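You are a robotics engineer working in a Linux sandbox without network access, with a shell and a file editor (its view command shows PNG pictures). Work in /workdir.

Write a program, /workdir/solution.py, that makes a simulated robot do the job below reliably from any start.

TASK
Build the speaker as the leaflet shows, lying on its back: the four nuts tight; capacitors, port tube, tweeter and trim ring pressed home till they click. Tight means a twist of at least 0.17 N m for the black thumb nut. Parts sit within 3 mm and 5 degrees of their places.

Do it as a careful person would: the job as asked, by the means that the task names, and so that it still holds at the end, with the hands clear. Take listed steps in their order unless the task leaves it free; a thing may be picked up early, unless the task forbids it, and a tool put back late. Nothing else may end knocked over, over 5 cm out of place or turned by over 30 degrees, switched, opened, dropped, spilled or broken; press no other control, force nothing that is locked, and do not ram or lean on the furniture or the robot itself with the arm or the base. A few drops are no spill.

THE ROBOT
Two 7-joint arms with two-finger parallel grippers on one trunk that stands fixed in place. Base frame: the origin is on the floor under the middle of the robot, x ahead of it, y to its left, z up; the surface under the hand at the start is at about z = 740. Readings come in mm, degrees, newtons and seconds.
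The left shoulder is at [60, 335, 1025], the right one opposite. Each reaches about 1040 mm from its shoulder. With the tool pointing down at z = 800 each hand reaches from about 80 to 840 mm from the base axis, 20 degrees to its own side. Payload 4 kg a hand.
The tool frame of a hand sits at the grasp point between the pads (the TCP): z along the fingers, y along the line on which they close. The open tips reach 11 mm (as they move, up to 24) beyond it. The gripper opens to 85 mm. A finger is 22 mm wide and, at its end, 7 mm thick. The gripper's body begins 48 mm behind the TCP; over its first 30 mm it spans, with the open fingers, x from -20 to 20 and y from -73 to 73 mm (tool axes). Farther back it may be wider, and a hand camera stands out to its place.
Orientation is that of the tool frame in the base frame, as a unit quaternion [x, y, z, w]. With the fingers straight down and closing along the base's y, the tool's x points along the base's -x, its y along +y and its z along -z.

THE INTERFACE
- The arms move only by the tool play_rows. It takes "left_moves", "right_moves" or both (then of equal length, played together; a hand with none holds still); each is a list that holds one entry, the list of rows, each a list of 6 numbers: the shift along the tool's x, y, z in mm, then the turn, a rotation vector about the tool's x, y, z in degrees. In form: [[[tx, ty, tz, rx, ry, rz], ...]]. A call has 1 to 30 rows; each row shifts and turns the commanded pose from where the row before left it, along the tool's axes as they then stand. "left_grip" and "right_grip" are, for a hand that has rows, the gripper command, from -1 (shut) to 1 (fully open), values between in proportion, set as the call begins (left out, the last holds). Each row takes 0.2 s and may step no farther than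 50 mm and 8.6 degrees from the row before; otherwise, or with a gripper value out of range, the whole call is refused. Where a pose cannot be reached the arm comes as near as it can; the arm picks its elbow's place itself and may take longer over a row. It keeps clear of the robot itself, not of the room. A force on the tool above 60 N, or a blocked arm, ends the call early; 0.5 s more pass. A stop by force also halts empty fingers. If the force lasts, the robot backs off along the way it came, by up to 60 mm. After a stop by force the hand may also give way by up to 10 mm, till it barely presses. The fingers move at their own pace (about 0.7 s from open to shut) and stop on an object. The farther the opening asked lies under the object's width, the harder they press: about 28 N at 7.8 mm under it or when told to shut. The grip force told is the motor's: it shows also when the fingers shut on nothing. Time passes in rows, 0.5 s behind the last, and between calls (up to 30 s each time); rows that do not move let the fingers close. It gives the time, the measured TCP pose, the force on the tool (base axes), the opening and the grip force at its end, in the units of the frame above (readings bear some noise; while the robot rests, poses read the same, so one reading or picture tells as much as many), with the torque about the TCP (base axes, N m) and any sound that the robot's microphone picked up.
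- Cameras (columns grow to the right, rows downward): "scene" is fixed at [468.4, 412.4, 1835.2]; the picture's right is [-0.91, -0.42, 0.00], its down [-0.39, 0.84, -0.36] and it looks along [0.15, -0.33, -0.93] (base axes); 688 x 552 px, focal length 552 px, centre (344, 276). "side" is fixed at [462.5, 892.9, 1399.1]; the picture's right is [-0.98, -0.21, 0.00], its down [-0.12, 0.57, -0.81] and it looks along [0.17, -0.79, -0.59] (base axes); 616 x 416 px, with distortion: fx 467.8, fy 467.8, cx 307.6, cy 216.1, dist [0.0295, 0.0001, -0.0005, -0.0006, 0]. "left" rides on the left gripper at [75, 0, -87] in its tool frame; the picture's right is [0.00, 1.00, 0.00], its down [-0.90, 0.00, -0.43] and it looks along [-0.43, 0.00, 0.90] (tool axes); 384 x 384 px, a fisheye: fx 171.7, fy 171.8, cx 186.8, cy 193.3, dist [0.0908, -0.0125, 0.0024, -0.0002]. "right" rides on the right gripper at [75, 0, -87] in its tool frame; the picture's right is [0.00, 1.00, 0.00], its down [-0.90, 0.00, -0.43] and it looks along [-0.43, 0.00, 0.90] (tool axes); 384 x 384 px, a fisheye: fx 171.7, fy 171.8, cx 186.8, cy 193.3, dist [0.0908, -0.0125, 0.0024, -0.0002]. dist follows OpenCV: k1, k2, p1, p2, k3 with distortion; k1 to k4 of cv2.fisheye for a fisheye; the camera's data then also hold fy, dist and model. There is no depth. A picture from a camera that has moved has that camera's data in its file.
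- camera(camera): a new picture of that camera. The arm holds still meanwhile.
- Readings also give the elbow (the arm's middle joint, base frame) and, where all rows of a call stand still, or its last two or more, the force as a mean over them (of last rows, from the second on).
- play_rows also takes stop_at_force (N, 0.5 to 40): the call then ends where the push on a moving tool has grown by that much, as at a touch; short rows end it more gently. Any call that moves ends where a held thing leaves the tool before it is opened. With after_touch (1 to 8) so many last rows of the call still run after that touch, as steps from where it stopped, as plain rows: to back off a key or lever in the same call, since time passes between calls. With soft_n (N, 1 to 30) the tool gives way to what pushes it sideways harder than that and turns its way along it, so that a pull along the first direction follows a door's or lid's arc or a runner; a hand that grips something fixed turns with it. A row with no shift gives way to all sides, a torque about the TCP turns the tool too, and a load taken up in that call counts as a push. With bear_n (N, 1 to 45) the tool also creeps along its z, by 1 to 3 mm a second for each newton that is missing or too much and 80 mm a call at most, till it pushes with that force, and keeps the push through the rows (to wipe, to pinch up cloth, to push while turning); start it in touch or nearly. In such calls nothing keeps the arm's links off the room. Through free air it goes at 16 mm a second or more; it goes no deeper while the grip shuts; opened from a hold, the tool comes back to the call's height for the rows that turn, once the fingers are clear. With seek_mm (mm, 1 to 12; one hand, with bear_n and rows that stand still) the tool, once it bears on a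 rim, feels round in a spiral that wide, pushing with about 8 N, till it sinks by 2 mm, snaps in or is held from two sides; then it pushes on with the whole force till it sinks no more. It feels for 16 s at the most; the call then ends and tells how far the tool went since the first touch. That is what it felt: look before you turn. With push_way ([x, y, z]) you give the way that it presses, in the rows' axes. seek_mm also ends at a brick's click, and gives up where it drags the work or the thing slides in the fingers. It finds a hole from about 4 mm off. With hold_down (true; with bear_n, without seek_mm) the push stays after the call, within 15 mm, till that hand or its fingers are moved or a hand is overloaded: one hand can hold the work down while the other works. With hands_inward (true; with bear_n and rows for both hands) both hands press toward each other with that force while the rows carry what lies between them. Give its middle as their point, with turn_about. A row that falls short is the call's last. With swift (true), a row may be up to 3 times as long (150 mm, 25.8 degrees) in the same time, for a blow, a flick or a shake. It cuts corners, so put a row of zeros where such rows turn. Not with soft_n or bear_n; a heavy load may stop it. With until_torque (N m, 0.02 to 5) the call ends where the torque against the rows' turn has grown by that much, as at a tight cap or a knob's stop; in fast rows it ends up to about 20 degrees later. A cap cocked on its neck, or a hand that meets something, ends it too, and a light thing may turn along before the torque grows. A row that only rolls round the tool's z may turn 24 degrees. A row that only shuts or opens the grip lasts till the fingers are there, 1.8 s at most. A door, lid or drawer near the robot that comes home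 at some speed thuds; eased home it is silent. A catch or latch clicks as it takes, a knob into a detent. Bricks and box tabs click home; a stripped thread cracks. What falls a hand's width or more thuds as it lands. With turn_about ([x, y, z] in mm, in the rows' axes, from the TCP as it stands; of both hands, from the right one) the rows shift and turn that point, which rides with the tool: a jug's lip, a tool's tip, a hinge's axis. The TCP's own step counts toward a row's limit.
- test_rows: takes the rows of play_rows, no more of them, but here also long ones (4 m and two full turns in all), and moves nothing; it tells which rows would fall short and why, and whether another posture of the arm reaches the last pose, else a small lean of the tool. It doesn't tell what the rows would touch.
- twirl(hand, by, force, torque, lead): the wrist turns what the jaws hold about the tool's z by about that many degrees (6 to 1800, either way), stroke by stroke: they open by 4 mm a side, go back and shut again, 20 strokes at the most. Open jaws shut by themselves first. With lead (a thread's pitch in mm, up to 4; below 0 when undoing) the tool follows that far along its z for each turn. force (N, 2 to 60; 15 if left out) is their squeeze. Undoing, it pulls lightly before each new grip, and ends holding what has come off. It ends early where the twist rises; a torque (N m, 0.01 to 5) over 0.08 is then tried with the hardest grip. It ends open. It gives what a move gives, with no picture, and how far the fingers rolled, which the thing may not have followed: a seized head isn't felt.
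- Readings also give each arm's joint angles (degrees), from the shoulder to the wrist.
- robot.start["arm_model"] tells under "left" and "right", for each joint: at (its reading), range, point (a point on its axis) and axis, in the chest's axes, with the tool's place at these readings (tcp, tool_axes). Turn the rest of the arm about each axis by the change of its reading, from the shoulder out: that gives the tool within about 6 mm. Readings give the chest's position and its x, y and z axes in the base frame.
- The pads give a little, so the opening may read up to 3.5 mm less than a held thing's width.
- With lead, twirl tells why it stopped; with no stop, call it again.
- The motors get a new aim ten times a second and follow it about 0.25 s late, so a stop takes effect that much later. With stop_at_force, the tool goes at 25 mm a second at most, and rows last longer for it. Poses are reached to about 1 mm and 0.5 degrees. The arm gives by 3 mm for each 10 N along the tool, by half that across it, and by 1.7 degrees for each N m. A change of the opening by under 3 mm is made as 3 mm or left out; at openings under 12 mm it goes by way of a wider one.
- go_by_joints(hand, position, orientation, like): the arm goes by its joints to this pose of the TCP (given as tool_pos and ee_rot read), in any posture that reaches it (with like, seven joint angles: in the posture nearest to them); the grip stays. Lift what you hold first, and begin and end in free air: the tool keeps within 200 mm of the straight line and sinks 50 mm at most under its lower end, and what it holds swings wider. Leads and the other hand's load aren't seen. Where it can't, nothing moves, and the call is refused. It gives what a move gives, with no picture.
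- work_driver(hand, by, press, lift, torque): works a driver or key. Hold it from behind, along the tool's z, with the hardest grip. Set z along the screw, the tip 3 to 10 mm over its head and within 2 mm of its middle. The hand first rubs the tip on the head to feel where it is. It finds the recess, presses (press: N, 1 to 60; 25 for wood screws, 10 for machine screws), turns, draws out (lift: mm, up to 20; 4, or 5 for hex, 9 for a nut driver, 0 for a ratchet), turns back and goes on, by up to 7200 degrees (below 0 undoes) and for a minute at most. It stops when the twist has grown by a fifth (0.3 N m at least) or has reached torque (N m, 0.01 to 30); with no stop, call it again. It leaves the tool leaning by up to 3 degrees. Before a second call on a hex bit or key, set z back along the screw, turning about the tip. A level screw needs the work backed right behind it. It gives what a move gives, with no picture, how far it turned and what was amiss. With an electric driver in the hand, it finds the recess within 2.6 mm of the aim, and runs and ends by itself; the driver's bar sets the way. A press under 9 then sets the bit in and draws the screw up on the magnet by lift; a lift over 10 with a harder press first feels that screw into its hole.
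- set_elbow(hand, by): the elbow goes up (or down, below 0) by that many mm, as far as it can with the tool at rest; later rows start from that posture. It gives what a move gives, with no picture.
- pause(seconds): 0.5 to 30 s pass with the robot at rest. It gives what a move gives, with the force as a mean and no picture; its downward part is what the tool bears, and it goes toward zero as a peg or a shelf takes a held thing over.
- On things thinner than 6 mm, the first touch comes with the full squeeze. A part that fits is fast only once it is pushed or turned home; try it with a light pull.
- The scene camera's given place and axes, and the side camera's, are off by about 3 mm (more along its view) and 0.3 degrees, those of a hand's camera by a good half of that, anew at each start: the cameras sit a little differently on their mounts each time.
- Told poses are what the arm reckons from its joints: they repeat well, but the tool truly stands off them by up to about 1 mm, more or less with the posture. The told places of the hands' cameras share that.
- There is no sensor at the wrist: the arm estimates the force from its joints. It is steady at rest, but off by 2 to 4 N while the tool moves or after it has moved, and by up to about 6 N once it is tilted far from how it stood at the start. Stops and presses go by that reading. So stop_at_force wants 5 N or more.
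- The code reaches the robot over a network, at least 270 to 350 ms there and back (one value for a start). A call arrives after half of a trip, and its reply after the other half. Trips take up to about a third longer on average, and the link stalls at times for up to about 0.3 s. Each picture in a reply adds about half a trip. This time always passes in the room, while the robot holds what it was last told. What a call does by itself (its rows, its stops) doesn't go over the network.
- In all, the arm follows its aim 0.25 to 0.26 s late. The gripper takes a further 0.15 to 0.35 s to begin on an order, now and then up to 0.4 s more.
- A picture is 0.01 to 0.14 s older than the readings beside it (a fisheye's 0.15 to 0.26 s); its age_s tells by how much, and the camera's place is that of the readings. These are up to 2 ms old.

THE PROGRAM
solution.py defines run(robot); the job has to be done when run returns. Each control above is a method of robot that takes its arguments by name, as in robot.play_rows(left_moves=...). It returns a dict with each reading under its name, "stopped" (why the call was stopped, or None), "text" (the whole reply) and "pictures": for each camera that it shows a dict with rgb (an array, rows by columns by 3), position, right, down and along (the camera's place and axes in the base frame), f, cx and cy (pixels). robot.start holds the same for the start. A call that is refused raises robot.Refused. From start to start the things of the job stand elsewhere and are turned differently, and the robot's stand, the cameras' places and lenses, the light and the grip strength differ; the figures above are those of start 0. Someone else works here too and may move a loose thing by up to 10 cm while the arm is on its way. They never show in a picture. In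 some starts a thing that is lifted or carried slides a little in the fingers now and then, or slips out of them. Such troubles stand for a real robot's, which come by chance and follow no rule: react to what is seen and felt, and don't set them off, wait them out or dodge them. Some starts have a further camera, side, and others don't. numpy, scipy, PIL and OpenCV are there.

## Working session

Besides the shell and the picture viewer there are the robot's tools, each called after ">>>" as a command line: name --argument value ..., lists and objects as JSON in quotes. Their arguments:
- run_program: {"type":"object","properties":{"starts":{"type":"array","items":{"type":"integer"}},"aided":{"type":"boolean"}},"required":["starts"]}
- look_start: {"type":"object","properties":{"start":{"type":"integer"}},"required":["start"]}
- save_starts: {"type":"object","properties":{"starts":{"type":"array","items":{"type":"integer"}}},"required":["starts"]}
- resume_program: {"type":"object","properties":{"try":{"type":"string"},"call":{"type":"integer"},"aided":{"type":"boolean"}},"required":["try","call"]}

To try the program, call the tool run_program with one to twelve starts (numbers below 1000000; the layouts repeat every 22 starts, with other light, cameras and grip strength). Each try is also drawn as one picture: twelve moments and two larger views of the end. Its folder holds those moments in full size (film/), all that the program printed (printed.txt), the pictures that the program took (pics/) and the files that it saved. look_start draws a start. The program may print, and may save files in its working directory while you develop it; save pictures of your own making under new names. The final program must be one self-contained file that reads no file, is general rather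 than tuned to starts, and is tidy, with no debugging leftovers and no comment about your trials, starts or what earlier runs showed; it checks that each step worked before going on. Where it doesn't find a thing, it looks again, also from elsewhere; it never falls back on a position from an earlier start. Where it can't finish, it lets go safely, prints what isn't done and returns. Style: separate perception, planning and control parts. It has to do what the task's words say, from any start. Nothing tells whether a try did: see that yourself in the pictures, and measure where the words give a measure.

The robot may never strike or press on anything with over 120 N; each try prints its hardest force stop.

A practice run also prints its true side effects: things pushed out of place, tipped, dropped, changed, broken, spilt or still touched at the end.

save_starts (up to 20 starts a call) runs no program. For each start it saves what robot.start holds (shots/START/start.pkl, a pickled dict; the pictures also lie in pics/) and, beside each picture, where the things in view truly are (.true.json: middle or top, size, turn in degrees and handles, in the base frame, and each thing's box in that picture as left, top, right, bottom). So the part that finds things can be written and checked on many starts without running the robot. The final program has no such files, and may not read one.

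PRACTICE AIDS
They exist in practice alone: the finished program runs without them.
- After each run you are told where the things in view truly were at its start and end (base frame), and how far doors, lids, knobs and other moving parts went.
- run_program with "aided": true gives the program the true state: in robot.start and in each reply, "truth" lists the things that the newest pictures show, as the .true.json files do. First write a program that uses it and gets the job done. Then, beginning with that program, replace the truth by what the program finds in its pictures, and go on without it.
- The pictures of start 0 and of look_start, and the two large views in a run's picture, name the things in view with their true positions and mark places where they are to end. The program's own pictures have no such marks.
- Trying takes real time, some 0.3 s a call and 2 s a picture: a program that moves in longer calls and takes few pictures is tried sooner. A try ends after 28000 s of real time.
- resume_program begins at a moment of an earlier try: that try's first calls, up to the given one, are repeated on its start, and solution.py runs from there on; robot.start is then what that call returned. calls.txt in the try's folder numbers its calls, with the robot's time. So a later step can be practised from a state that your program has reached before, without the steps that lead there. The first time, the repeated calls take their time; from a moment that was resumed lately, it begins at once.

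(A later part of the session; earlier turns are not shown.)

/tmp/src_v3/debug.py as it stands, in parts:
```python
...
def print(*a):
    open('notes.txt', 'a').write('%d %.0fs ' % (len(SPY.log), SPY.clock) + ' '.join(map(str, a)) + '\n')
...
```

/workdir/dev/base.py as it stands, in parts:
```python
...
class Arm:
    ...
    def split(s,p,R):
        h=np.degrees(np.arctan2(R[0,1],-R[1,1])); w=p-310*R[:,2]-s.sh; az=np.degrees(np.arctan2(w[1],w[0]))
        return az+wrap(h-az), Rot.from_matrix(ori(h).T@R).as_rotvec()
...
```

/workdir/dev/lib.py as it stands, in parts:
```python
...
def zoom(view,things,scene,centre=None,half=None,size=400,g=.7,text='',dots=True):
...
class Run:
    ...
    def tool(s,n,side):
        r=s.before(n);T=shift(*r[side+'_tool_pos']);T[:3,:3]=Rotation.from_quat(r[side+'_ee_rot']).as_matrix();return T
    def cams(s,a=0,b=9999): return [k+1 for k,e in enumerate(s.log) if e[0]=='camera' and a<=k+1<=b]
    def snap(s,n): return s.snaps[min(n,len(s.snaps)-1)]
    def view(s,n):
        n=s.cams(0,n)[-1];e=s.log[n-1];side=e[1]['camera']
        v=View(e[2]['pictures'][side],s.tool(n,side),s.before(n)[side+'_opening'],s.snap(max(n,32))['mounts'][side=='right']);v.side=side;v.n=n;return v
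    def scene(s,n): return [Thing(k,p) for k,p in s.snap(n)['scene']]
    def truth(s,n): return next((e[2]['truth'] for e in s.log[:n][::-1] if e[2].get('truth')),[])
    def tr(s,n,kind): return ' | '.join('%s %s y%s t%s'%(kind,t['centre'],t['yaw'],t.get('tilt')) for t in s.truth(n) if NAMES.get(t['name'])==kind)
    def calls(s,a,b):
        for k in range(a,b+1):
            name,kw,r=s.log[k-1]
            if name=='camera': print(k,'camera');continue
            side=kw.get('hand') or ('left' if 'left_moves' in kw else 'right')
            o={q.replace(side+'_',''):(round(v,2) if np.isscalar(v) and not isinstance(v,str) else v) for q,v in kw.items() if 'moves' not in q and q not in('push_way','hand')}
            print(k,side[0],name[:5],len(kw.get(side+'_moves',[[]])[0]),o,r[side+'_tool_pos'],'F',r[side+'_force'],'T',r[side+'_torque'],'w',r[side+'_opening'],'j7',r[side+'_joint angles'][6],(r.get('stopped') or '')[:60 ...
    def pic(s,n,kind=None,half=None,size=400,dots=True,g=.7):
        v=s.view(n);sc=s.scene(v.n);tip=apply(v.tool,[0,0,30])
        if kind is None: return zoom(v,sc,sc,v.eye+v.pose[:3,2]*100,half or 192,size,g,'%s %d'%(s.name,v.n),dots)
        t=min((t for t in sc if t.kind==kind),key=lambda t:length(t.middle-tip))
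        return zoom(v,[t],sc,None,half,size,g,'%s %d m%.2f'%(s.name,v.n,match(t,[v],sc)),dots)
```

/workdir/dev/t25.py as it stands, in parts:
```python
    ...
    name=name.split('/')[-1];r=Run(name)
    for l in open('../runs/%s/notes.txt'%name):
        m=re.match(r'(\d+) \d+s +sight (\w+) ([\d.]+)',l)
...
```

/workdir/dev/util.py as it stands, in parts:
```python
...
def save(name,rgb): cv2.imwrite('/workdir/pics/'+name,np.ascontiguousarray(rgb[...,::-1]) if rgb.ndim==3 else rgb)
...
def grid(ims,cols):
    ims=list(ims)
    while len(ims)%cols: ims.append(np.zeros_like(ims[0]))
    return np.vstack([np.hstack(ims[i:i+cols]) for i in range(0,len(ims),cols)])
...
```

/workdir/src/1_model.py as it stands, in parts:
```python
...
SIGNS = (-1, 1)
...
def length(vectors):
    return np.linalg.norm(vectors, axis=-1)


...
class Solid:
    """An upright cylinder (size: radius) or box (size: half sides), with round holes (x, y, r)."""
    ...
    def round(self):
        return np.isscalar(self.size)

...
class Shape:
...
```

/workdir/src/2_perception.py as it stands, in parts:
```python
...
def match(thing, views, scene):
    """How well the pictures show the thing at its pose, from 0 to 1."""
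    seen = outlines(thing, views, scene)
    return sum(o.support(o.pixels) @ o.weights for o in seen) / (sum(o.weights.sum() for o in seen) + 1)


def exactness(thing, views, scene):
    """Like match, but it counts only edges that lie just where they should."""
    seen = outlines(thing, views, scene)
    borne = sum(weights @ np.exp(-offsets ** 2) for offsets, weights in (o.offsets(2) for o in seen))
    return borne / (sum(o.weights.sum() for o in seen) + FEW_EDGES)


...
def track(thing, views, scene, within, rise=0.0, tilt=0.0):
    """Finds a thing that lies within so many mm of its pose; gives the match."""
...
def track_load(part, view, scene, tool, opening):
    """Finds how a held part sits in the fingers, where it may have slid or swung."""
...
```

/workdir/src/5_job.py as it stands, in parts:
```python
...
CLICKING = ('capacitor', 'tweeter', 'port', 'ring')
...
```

View /workdir/pics/a.png

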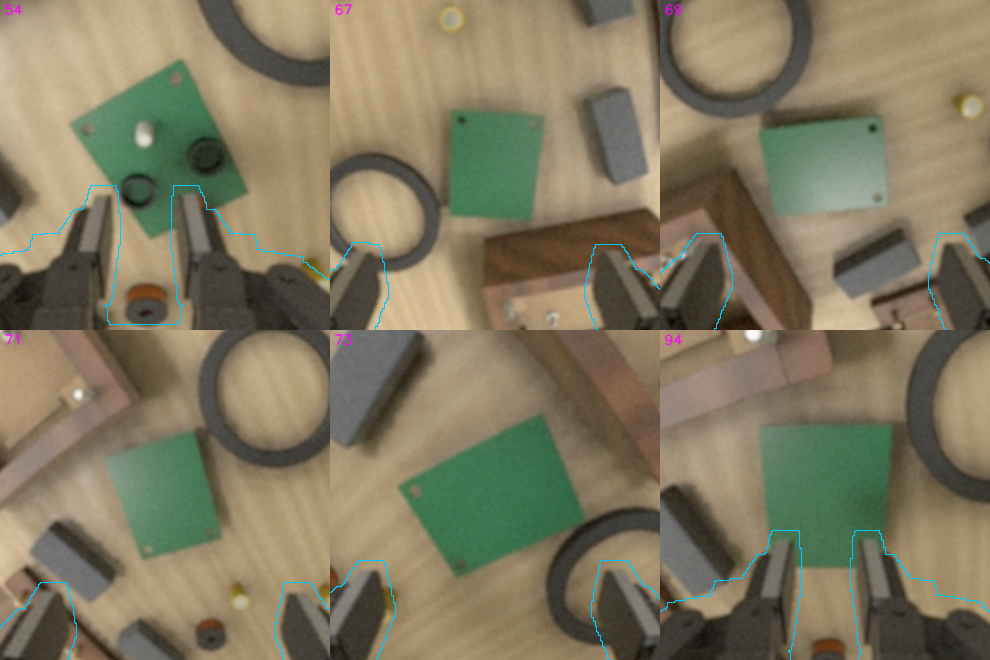

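```bash
cd /workdir/dev; export OMP_NUM_THREADS=1; awk '$1>=85 && $1<=146' ../runs/019_start51/notes.txt | grep -v guess | cut -c1-150;  awk '$1>=85 && $1<=200' ../runs/019_start53/notes.txt | grep -v -E "guess|examine"| cut -c1-150; python3 - <<'E'
from lib import *
r=Run('019_start51')
r.calls(103,119)
for n in (107,109,111,117): print(n,r.tr(n,'pad'))
ims=[r.pic(n,'pad',110,330) for n in r.cams(104,119)][:4]
ims+=[r.pic(n,'pad',110,330) for n in r.cams(130,137)[-2:]]
r=Run('019_start53')
r.calls(106,119)
for n in (107,109,111,117): print(n,r.tr(n,'pad'))
ims+=[r.pic(n,'pad',110,330) for n in r.cams(106,119)][:3]
save('a.png',grid(ims,3))
E
```

```text
87 202s   sight pad 0.66 [-0.5 -1.2]
92 212s   load pad 0.14 [0. 0. 0.]
94 215s   load pad 0.2 [0. 0. 0.]
95 218s   gap 1.2 [0.8 0.1]
100 229s   touch pad 0.9
101 230s STEP 5 pad
104 237s   sight pad 0.72 [ 0.6 -0.2]
109 249s   load pad 0.06 [0. 0. 0.]
109 249s   slid pad 0.06 0.32 [  2.1   7.  -13.4] [-9.7  1.4 -2. ]
111 252s   load pad 0.07 [ 0. -0.  0.]
112 255s   gap 0.7 [0.4 0.3]
118 269s   touch pad 4.3
119 271s SETBACK the pad is not where it should be
134 307s   examine 0.60 [669.  93. 762.] t0 | 0.36 [671.  70. 787.] t89 | 0.49 [674.  93. 766.] t89 | 0.60 [669.  93. 762.] t0 | 0.82 [670.  93. 766.]
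134 307s   found pad [670.  93. 766.] 6 was [671. 104. 762.]
137 340s   sight pad 0.53 [0.7 0.1]
139 345s SETBACK the fingers met something over the pad
142 362s   sight pad 0.56 [ 0.4 -0. ]
144 367s SETBACK the fingers met something over the pad
145 368s SETBACK no hand can take the pad where it lies
146 395s SETBACK no hand can take the pad where it lies
87 208s   sight pad 0.62 [-0.5 -1.5]
92 219s   load pad 0.1 [0. 0. 0.]
94 222s   load pad 0.16 [0. 0. 0.]
95 225s   gap 0.5 [ 0.2 -0.5]
100 237s   touch pad 0.3
101 238s STEP 5 pad
104 246s   sight pad 0.62 [0.9 0.3]
109 257s   load pad 0.11 [-0. -0.  0.]
111 260s   load pad 0.21 [0. 0. 0.]
112 264s   gap 0.3 [-0.4  0.4]
118 279s   touch pad -2.6
119 281s SETBACK the pad is not where it should be
152 385s   found pad [678. 106. 762.] 0 was [679. 105. 762.]
155 407s   touch pad -4.2
156 409s SETBACK the pad is not where it should be
189 512s   found pad [677. 106. 762.] 0 was [678. 105. 762.]
189 512s SETBACK no hand can take the pad where it lies
193 554s   touch pad -0.9
194 555s STEP 6 brace
197 561s   sight brace 0.57 [ 0.1 -0.2]
103 r play_ 15 {'grip': 0.13} [606.4, -258.6, 823.5] F [0.6, -0.1, 3.0] T [0.13, 0.14, 0.11] w 48.3 j7 -73.3  
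104 camera
105 r play_ 4 {} [609.8, -278.9, 796.5] F [0.6, -0.1, 1.6] T [0.16, 0.11, 0.04] w 48.3 j7 -71.0  
106 r play_ 5 {'stop_at_force': 7} [609.4, -278.3, 776.9] F [0.2, -1.0, 1.7] T [0.3, 0.07, 0.06] w 48.3 j7 -69.6  
107 r play_ 1 {'grip': -1.0} [610.2, -277.8, 779.9] F [0.2, -1.2, 4.2] T [0.3, -0.04, 0.0] w 18.1 j7 -69.8  
108 r play_ 27 {} [664.5, 101.5, 868.7] F [1.0, -0.4, 2.9] T [0.1, 0.24, 0.15] w 17.6 j7 47.2  
109 camera
110 r play_ 5 {} [662.4, 85.5, 822.9] F [0.6, -0.5, 1.3] T [0.07, 0.2, 0.29] w 17.6 j7 55.0  
111 camera
112 r play_ 8 {'stop_at_force': 5} [663.1, 85.6, 802.3] F [1.7, -0.5, 2.3] T [-0.02, 0.2, 0.09] w 17.6 j7 55.2  
113 r play_ 1 {'grip': -0.15} [663.0, 85.1, 802.4] F [1.0, -1.1, 0.7] T [0.16, 0.1, 0.17] w 36.3 j7 55.9  
114 r play_ 3 {} [662.9, 85.7, 847.5] F [0.0, -0.8, 1.9] T [0.25, 0.19, 0.09] w 36.3 j7 55.1  
115 r play_ 17 {} [468.9, -439.7, 960.3] F [0.2, -0.2, 1.0] T [0.15, -0.07, 0.1] w 36.3 j7 23.4  
116 l play_ 14 {'grip': -0.72} [672.3, 104.6, 821.5] F [-0.7, -0.3, 2.1] T [-0.17, -0.26, 0.1] w 12.0 j7 -4.7  
117 camera
118 l play_ 11 {'stop_at_force': 5} [671.0, 103.6, 801.3] F [1.7, 0.4, 0.5] T [-0.12, 0.1, 0.01] w 12.0 j7 -4.9 stopped in row 10 (left hand): the force on the tool changed 
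119 l play_ 3 {} [670.9, 103.6, 821.4] F [0.5, -0.1, -0.1] T [-0.04, -0.03, -0.05] w 12.0 j7 -4.9  
107 pad [618.0, 111.0, 761.0] y-97.0 t0 | pad [610.0, -279.0, 753.0] y-85.0 t2
109 pad [618.0, 111.0, 761.0] y-97.0 t0 | pad [669.0, 102.0, 842.0] y83.0 t10
111 pad [618.0, 111.0, 761.0] y-97.0 t0 | pad [667.0, 91.0, 797.0] y85.0 t14
117 pad [618.0, 111.0, 761.0] y-97.0 t0 | pad [670.0, 93.0, 766.0] y85.0 t7
106 r play_ 5 {'stop_at_force': 7} [611.3, -290.9, 777.5] F [1.5, -0.5, 0.9] T [0.11, 0.28, 0.04] w 48.0 j7 85.2  
107 r play_ 1 {'grip': -1.0} [611.7, -291.0, 779.0] F [0.4, -0.1, 3.0] T [0.02, 0.07, 0.06] w 17.6 j7 85.3  
108 r play_ 19 {} [673.0, 101.6, 868.9] F [0.9, 0.8, 0.1] T [-0.21, 0.18, -0.01] w 17.6 j7 59.1  
109 camera
110 r play_ 5 {} [673.9, 101.1, 811.5] F [2.9, 0.1, 0.7] T [-0.12, 0.33, -0.01] w 17.2 j7 58.7  
111 camera
112 r play_ 8 {'stop_at_force': 5} [673.3, 101.6, 790.6] F [2.5, 0.3, -0.5] T [-0.1, 0.31, 0.05] w 17.2 j7 58.8  
113 r play_ 1 {'grip': -0.15} [673.6, 101.8, 791.0] F [3.1, 0.9, -0.6] T [-0.13, 0.33, 0.06] w 36.3 j7 58.8  
114 r play_ 3 {} [673.3, 101.9, 835.4] F [2.4, -1.1, -1.8] T [0.0, 0.32, 0.03] w 36.3 j7 59.0  
115 r play_ 17 {} [471.8, -441.0, 958.5] F [0.4, 1.3, -0.6] T [-0.2, 0.2, -0.03] w 36.3 j7 21.0  
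116 l play_ 14 {'grip': -0.72} [678.8, 104.8, 822.2] F [-0.9, -0.3, -0.6] T [0.0, -0.13, 0.04] w 12.5 j7 -4.1  
117 camera
118 l play_ 11 {'stop_at_force': 5} [679.0, 105.4, 794.2] F [-1.3, -1.6, -0.6] T [0.22, -0.08, 0.14] w 12.5 j7 -4.0 stopped in row 11 (left hand): the force on the tool changed 
119 l play_ 3 {} [678.8, 105.6, 814.6] F [-2.8, -1.4, 0.7] T [0.16, -0.41, 0.02] w 12.5 j7 -4.1  
107 pad [626.0, 100.0, 761.0] y-84.0 t0 | pad [611.0, -288.0, 752.0] y-87.0 t0
109 pad [626.0, 100.0, 761.0] y-84.0 t0 | pad [676.0, 105.0, 843.0] y-84.0 t8
111 pad [626.0, 100.0, 761.0] y-84.0 t0 | pad [677.0, 105.0, 785.0] y-84.0 t8
117 pad [626.0, 100.0, 761.0] y-84.0 t0 | pad [679.0, 105.0, 761.0] y-84.0 t0
```

View /workdir/pics/a.png

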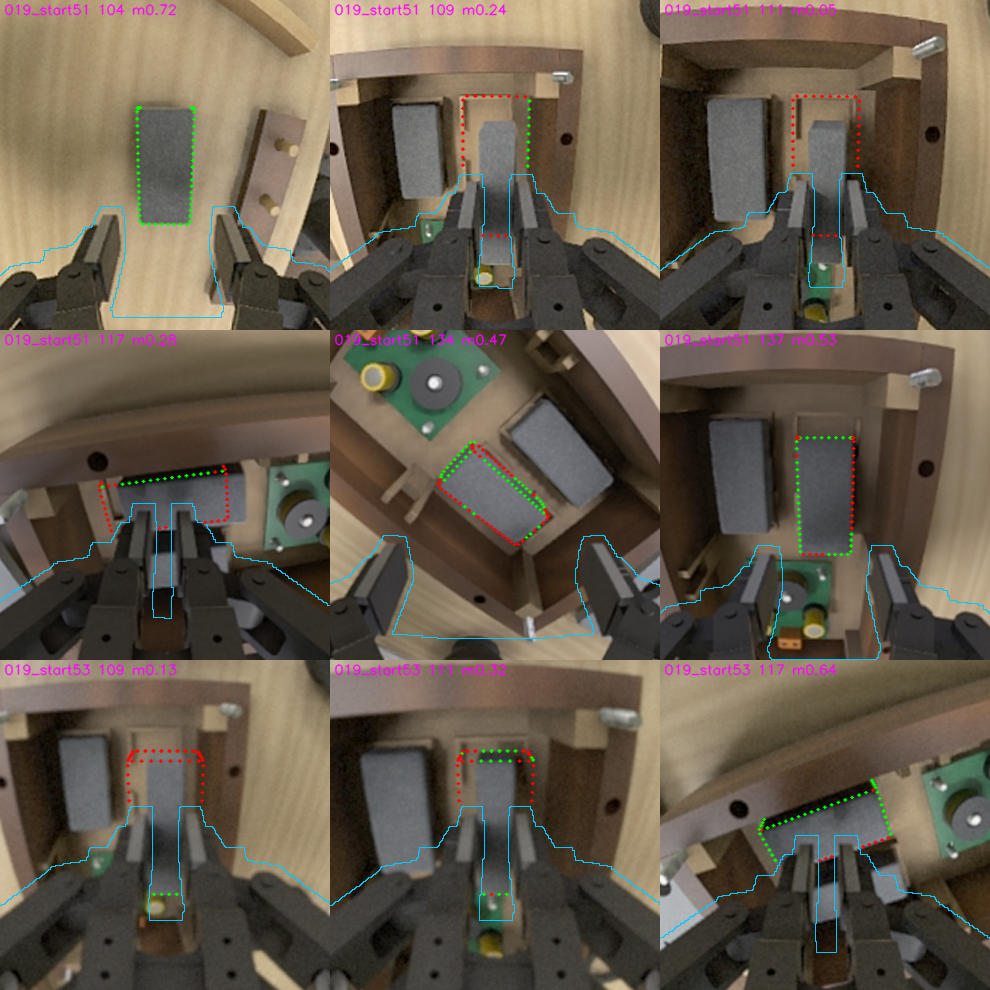

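```bash
cd /workdir/dev; export OMP_NUM_THREADS=1; awk '$1>=372' ../runs/019_start54/notes.txt | grep -v guess | cut -c1-150 | tr '\n' ';'; echo; for s in 44 45 46 48 49 50 52 53 55; do sed -n '/STEP 19/,$p' ../runs/019_start$s/notes.txt | grep -E "load|gap|touch|pressed|slid" | sed -E 's/^[0-9]+ [0-9]+s +//' | tr '\n' ';'; echo; done; python3 - <<'E'
from lib import *
r=Run('019_start54')
r.calls(380,396)
c=r.cams(375,445)
for n in c: print(n,r.tr(n,'ring'),r.tr(n,'woofer'),r.tr(n,'baffle'))
ims=[r.pic(n,'ring',150,400) for n in c[1:5]+c[-2:]]
save('a.png',grid(ims,3))
E
```

```text
373 1616s   seated woofer 0.86 [-0.5  0.7];373 1616s STEP 19 ring;376 1624s   sight ring 0.8 [-0.4  0. ];381 1634s   load ring 0.57 [-0.1 -0.4  1.5];382 1638s   gap 6.3 [0.9 0. ];383 1655s   gap 3.9 [-6.5 -4.2];389 1671s   touch ring 3.2;390 1674s   pressed [ 0.4 -0.1  2.6] False;394 1682s   touch ring 3.5;395 1685s   pressed [11.8 -3.1 -3.9] False;399 1696s   touch ring 2.9;400 1699s   pressed [13.5  3.5 -4.4] False;404 1709s   touch ring 3.4;405 1712s   pressed [ 1.3  4.3 -0.6] False;406 1714s SETBACK the ring does not click;410 1722s   touch ring 3.1;411 1725s   pressed [ 5.4  6.7 -2.1] False;415 1734s   touch ring 3.2;416 1737s   pressed [11.6 -2.9 -3.4] False;420 1748s   touch ring 2.3;421 1751s   pressed [12.6  2.8 -4.9] False;425 1761s   touch ring 2.8;426 1764s   pressed [-0.2  3.4 -1.6] False;427 1766s SETBACK the ring does not click;430 1799s   sight ring 0.5 [-3.1 -7.2];435 1808s   load ring 0.63 [-0.4 -0.1  3.1];436 1811s   gap 3.5 [-0.1  0.3];436 1811s   gap 3.5 [-0.1  0.3];441 1820s   touch ring 0.9;442 1823s   pressed [ 0.5 -0.2 -0.6] True;443 1824s The speaker is built.;445 1830s END real 3894 cpu 146;
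load ring 0.45 [-0.9 -0.5  1.4];gap 3.4 [-0.4 -0.2];gap 3.4 [-0.4 -0.2];touch ring 0.2;pressed [-0.4 -0.5 -1.2] True;
load ring 0.5 [-0.3 -0.2  0.7];gap 3.2 [-0.5  0.4];gap 3.2 [-0.5  0.4];touch ring 0.7;pressed [ 1.   0.3 -1. ] True;
load ring 0.46 [-0.6 -0.6  0.5];gap 3.0 [-0.6  0.3];gap 3.0 [-0.6  0.3];touch ring 0.6;pressed [ 0.6 -0.1 -0.8] True;
load ring 0.61 [-1.9 -0.9  1. ];gap 2.2 [0.2 1. ];gap 2.2 [0.2 1. ];touch ring 0.5;pressed [-0.2 -0.3 -0.8] True;
load ring 0.5 [0. 0. 1.];gap 3.4 [0.  0.2];gap 3.4 [0.  0.2];touch ring 0.7;pressed [ 0.4  0.  -0.7] True;
load ring 0.5 [-0.7 -0.1  0.9];gap 2.9 [0.  0.2];gap 2.9 [0.  0.2];touch ring 1.4;pressed [-0.1 -0.2 -0.3] True;
load ring 0.54 [-0.7 -0.5  0.7];gap 2.5 [-0.2  0.3];gap 2.5 [-0.2  0.3];touch ring 1.1;pressed [ 0.6  0.6 -0.6] True;
load ring 0.44 [-2.9  0.5  0.3];gap 2.9 [0.1 0.4];gap 2.9 [0.1 0.4];touch ring -0.1;pressed [ 0.4 -0.5 -1.6] True;
load ring 0.51 [-2.  -1.2 -0.2];gap 2.7 [0.3 1.3];gap 2.7 [0.3 1.3];touch ring 0.5;pressed [-0.2 -0.2 -1.3] True;
380 r play_ 17 {} [684.9, 46.0, 873.2] F [-2.1, 0.0, -2.4] T [0.09, -0.25, 0.13] w 15.1 j7 -11.8  
381 camera
382 r play_ 6 {'stop_at_force': 5} [685.3, 48.1, 860.8] F [-1.8, -0.4, 0.8] T [0.16, -0.03, 0.11] w 15.1 j7 -12.5 stopped in row 6 (right hand): the force on the tool changed 
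383 r play_ 2 {'bear_n': 10, 'seek_mm': 3} [681.2, 44.8, 858.2] F [-0.7, -0.7, 6.8] T [0.04, -0.26, 0.01] w 15.1 j7 -8.1  
384 r play_ 1 {'grip': -0.48} [681.2, 44.8, 858.2] F [-2.3, 0.7, -0.7] T [0.03, -0.26, 0.02] w 22.0 j7 -8.1  
385 r play_ 4 {} [677.8, 45.8, 901.0] F [-0.4, 1.4, -0.3] T [-0.3, 0.2, -0.24] w 22.0 j7 -9.0  
386 r play_ 15 {} [468.9, -439.2, 961.4] F [-0.6, 1.2, -1.3] T [-0.12, 0.16, -0.07] w 22.0 j7 15.5  
387 l play_ 14 {'grip': 1.0} [683.6, 95.7, 874.5] F [0.7, -1.2, 1.3] T [0.18, 0.05, 0.09] w 85.3 j7 -3.7  
388 camera
389 l play_ 11 {'stop_at_force': 5} [682.3, 93.6, 853.7] F [1.0, -0.9, 2.8] T [0.27, 0.09, 0.17] w 85.3 j7 -3.7 stopped in row 11 (left hand): the force on the tool changed 
390 l play_ 10 {'bear_n': 28} [682.5, 93.8, 853.1] F [-8.7, 2.4, 27.8] T [0.65, 0.21, 0.24] w 85.5 j7 -4.0  
391 l play_ 3 {} [683.1, 93.8, 876.8] F [0.9, 0.7, 2.6] T [-0.05, 0.04, 0.15] w 85.3 j7 -3.9  
392 l play_ 14 {'grip': 1.0} [665.9, 84.6, 875.2] F [2.7, -0.8, 1.4] T [0.09, 0.29, 0.01] w 85.3 j7 -88.6  
393 camera
394 l play_ 11 {'stop_at_force': 5} [665.8, 84.5, 853.5] F [0.0, -1.5, 2.7] T [0.17, 0.0, 0.06] w 85.3 j7 -88.2 stopped in row 11 (left hand): the force on the tool changed 
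395 l play_ 10 {'bear_n': 34} [677.9, 81.7, 846.1] F [5.9, -1.7, 32.2] T [0.01, -0.99, 0.17] w 84.7 j7 -87.7  
396 l play_ 3 {} [669.1, 84.0, 863.5] F [2.0, 0.0, 1.6] T [0.16, 0.31, 0.03] w 85.3 j7 -88.6  
376  woofer [670.0, 99.0, 815.0] y-78.0 t0 baffle [664.0, 43.0, 821.0] y-96.0 t0
381  woofer [670.0, 99.0, 815.0] y-78.0 t0 baffle [664.0, 43.0, 821.0] y-96.0 t0
388  woofer [670.0, 99.0, 815.0] y-76.0 t0 baffle [664.0, 43.0, 821.0] y-96.0 t0
393  woofer [670.0, 99.0, 815.0] y-76.0 t0 baffle [664.0, 43.0, 821.0] y-96.0 t0
398  woofer [670.0, 99.0, 815.0] y-76.0 t0 baffle [664.0, 43.0, 821.0] y-96.0 t0
403  woofer [670.0, 99.0, 815.0] y-76.0 t0 baffle [664.0, 43.0, 821.0] y-96.0 t0
409  woofer [670.0, 99.0, 815.0] y-76.0 t0 baffle [664.0, 43.0, 821.0] y-96.0 t0
414  woofer [670.0, 99.0, 815.0] y-76.0 t0 baffle [664.0, 43.0, 821.0] y-96.0 t0
419  woofer [670.0, 99.0, 815.0] y-76.0 t0 baffle [664.0, 43.0, 821.0] y-96.0 t0
424  woofer [670.0, 99.0, 815.0] y-76.0 t0 baffle [664.0, 43.0, 821.0] y-96.0 t0
430  woofer [670.0, 99.0, 815.0] y-76.0 t0 baffle [664.0, 43.0, 821.0] y-96.0 t0
435  woofer [670.0, 99.0, 815.0] y-76.0 t0 baffle [664.0, 43.0, 821.0] y-96.0 t0
440  woofer [670.0, 99.0, 815.0] y-76.0 t0 baffle [664.0, 43.0, 821.0] y-96.0 t0
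```

View /workdir/pics/a.png

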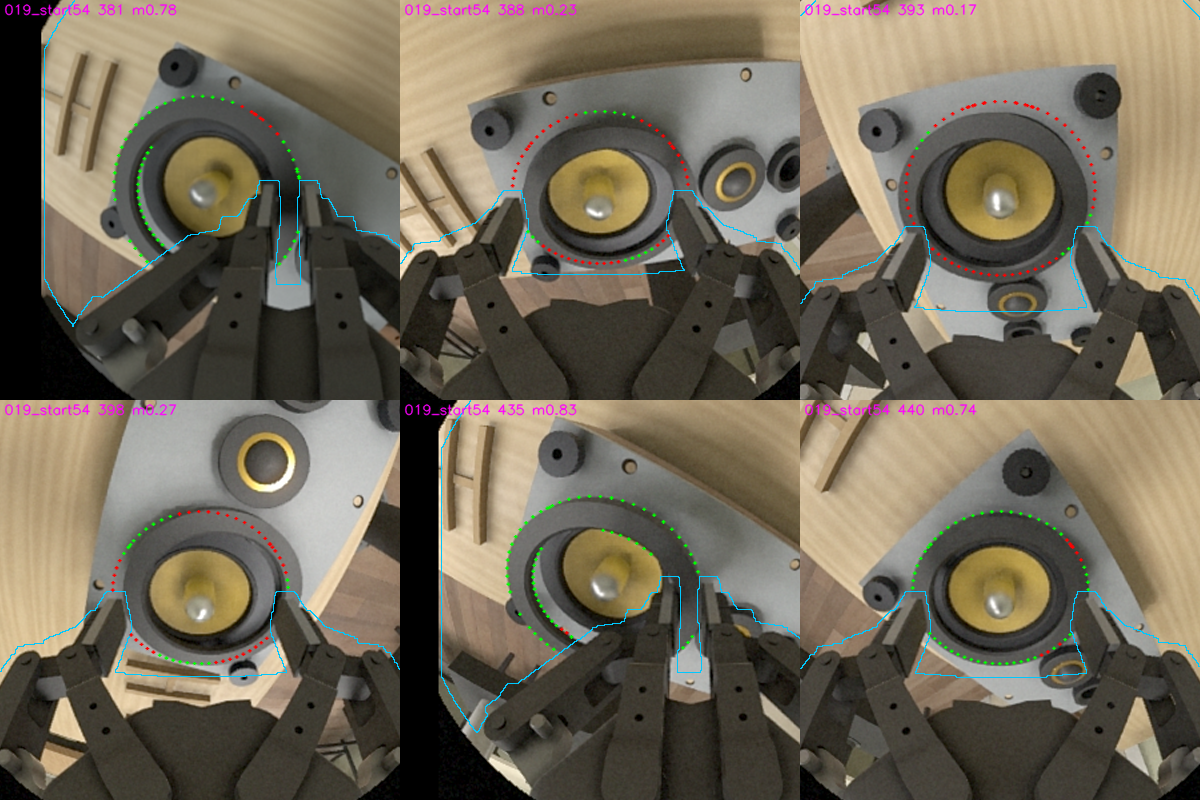

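```bash
cd /workdir/dev; export OMP_NUM_THREADS=1; cat > t27.py <<'E'
from lib import *
import re
SQ=Shape('foam', 23, 2, (Solid('foam', (1, 24), (37.3, 8.8)),))
_p=print
for name in sys.argv[1:]:
    name=name.split('/')[-1];r=Run(name);out=[]
    for l in open('../runs/%s/notes.txt'%name):
        m=re.match(r'(\d+) \d+s +(load|touch) (\w+) ([-\d.]+)',l)
        if not m: continue
        n=int(m[1]);kind=m[3]
        if m[2]=='load' and kind=='pad':
            v=r.view(n);sc=r.scene(n-1);t=sc[[i for i in r.snap(n-1)['loads'] if i is not None][0]];t.shape=SQ
            p0=t.middle; print=lambda *a:None
            track_load(t,v,sc,v.tool,v.opening); print=_p
            tr=[x for x in r.truth(n) if 'pad' in x['name']]; tr=min(tr,key=lambda x:length(x['centre']-t.middle)) if tr else None
            out.append('pad e%.2f d%s err%s'%(exactness(t,[v],sc),(t.middle-p0).round(1),tr and (t.middle-tr['centre']).round(0)))
        if m[2]=='touch' and kind in CLICKING and 0:
            v=r.view(n);sc=r.scene(n);t=min((t for t in sc if t.kind==kind),key=lambda t:length(t.middle-v.tool[:3,3]))
    print(name[-2:],' | '.join(out).replace('  ',' ')); del r
E
python3 t27.py ../runs/019_start{44,45,46,51,52,53,54}; cat > t28.py <<'E'
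from lib import *
import re,collections
D=collections.defaultdict(list)
for name in sys.argv[1:]:
    name=name.split('/')[-1];r=Run(name);out=[]
    for l in open('../runs/%s/notes.txt'%name):
        m=re.match(r'(\d+) \d+s +(touch) (\w+) ([-\d.]+)',l)
        if not m or m[3] not in CLICKING: continue
        n=int(m[1]);kind=m[3]
        v=r.view(n);sc=r.scene(n);t=min((t for t in sc if t.kind==kind),key=lambda t:length(t.middle-v.tool[:3,3]))
        p0=t.middle;q=track(t,[v],sc,3);D[kind].append('%.2f/%.1f(%s)'%(q,length(t.middle-p0),m[4]))
    del r
for k,v in D.items(): print(k,*v)
E
python3 t28.py ../runs/019_start*
```

```text
  load pad 0.34 [-0.2 -0.  -0.1]
  load pad 0.24 [0. 0. 0.]
  load pad 0.19 [0. 0. 0.]
  load pad 0.32 [-0.1 -0.9  0.2]
44 pad e0.34 d[-0.2 0. -0.1] err[-0. 1. -1.] | pad e0.24 d[0. 0. 0.] err[-0. 1. -0.] | pad e0.19 d[0. 0. 0.] err[ 0. 0. -1.] | pad e0.32 d[-0.1 -0.7 0.2] err[ 1. -0. -1.]
  load pad 0.41 [-0.2  0.  -0.2]
  load pad 0.32 [0. 0. 0.]
  load pad 0.28 [ 0.3  0.1 -0.3]
  load pad 0.39 [ 0.4 -0.2 -0.2]
45 pad e0.41 d[-0.2 0. -0.2] err[-0. -0. -1.] | pad e0.32 d[0. 0. 0.] err[-1. 0. -1.] | pad e0.28 d[ 0.3 0.1 -0.3] err[1. 0. 0.] | pad e0.39 d[ 0.3 -0.1 -0.2] err[ 0. -1. -0.]
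  load pad 0.13 [0. 0. 0.]
  load pad 0.27 [0. 0. 0.]
  load pad 0.32 [ 0.  -0.5 -0.1]
  load pad 0.36 [ 0.1 -0.4  0.2]
46 pad e0.13 d[0. 0. 0.] err[-1. 0. -1.] | pad e0.27 d[0. 0. 0.] err[-1. 0. -1.] | pad e0.32 d[-0. -0.4 -0.1] err[-1. -0. -1.] | pad e0.36 d[ 0.1 -0.2 0.2] err[-1. 0. -0.]
  load pad 0.34 [-0.2  0.6 -0.1]
  load pad 0.23 [0. 0. 0.]
  load pad 0.21 [-0.  -1.1  1. ]
  load pad 0.13 [0. 0. 0.]
51 pad e0.34 d[-0.2 0.5 -0.1] err[-0. 0. -1.] | pad e0.23 d[0. 0. 0.] err[ 0. -0. -1.] | pad e0.21 d[ 0. -0.9 1. ] err[-0. 2. 0.] | pad e0.13 d[0. 0. 0.] err[ 3. 13. -13.]
  load pad 0.28 [0. 0. 0.]
  load pad 0.22 [0. 0. 0.]
  slid pad 0.22 0.44 [-0.2 -1.5  0.3] [0.  0.  0.1]
  load pad 0.31 [ 0.3 -0.3  0.1]
  load pad 0.42 [ 0.3 -1.   0.4]
52 pad e0.28 d[0. 0. 0.] err[-1. 0. -1.] | pad e0.44 d[-0.2 -1.5 0.3] err[-0. -1. -0.] | pad e0.31 d[ 0.3 -0.3 0.1] err[ 1. 1. -1.] | pad e0.42 d[ 0.3 -1.1 0.4] err[ 1. -1. -0.]
  load pad 0.32 [-0.4  0.3 -0.2]
  load pad 0.16 [0. 0. 0.]
  load pad 0.23 [ 0.1 -0.3  0.3]
  load pad 0.36 [ 0.1 -0.3  0.2]
53 pad e0.32 d[-0.4 0.2 -0.2] err[-0. 0. -0.] | pad e0.16 d[0. 0. 0.] err[ 0. 0. -0.] | pad e0.23 d[ 0.1 -0.2 0.3] err[ 0. -0. -1.] | pad e0.36 d[ 0.1 -0.3 0.2] err[ 0. -1. -0.]
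  load pad 0.36 [-0.1  0.3 -0.2]
  load pad 0.39 [0. 0. 0.]
  load pad 0.25 [ 0.  -0.1 -0. ]
  load pad 0.3 [ 0.  -0.4 -0.2]
54 pad e0.36 d[-0.1 0.2 -0.2] err[-0. -0. -1.] | pad e0.39 d[0. 0. 0.] err[-0. -0. -0.] | pad e0.25 d[ 0. -0.1 -0. ] err[-0. 1. -0.] | pad e0.30 d[ 0. -0.4 -0.2] err[-0. 1. -1.]
tweeter 0.77/1.3(1.6) 0.75/1.3(1.8) 0.76/1.3(2.1) 0.76/0.5(2.1) 0.73/1.3(1.8) 0.78/1.2(2.0) 0.78/1.1(2.0) 0.75/1.0(1.0) 0.74/0.7(1.5) 0.76/1.5(1.8)
port 0.84/3.3(1.1) 0.82/1.1(1.8) 0.85/3.5(1.0) 0.84/1.1(1.4) 0.86/3.9(1.4) 0.87/1.3(2.1) 0.85/3.6(1.0) 0.84/1.4(1.1) 0.87/1.3(2.7) 0.84/2.6(0.8)
ring 0.62/0.6(0.2) 0.65/0.5(0.7) 0.64/0.2(0.6) 0.64/0.7(0.5) 0.68/0.4(0.7) 0.68/0.4(1.4) 0.64/0.4(1.1) 0.62/0.2(-0.1) 0.38/3.3(3.2) 0.72/6.6(3.5) 0.43/5.2(2.9) 0.32/3.6(3.4) 0.39/4.5(3.1) 0.27/2.6(3.2) 0.35/3.7(2.3) 0.40/2.6(2.8) 0.77/0.5(0.9) 0.64/0.2(0.5)
```

```bash
cd /workdir/dev; export OMP_NUM_THREADS=1; cat > t29.py <<'E'
from lib import *
import re
S=[]
for name in ['019_start%d'%k for k in (44,45,46,48,49,52,53,54)]:
    r=Run(name)
    for l in open('../runs/%s/notes.txt'%name):
        m=re.match(r'(\d+) \d+s +load pad',l)
        if not m: continue
        n=int(m[1]);v=r.view(n);sc=r.scene(n-1);t=sc[[i for i in r.snap(n-1)['loads'] if i is not None][0]];S.append((v,sc,t))
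    del r
def sh(p): return Shape('foam', 23, 2, (Solid('foam', (p[0], p[1]), (p[2], p[3])),))
def f(p):
    o=[]
    for v,sc,t in S:
        t.shape=sh(p);o.append(exactness(t,[v],sc))
    return np.mean(o)
p=np.array([1,24,37.3,8.8]);best=f(p)
for d in (1,.5):
    for it in range(3):
        for k in range(4):
            for s in SIGNS:
                q=p.copy();q[k]+=s*d;e=f(q)
                if e>best: best,p=e,q
print(p,best,[v.opening for v,_,_ in S][:8]);f(p)
save('a.png',grid([zoom(v,[t],sc,None,75,400) for v,sc,t in S[8:14]],3))
E
python3 t29.py
```

```text
[ 3.5 24.5 37.3  8.3] 0.27644218550698907 [18.1, 18.1, 17.6, 17.6, 17.5, 17.5, 17.1, 17.1]
```

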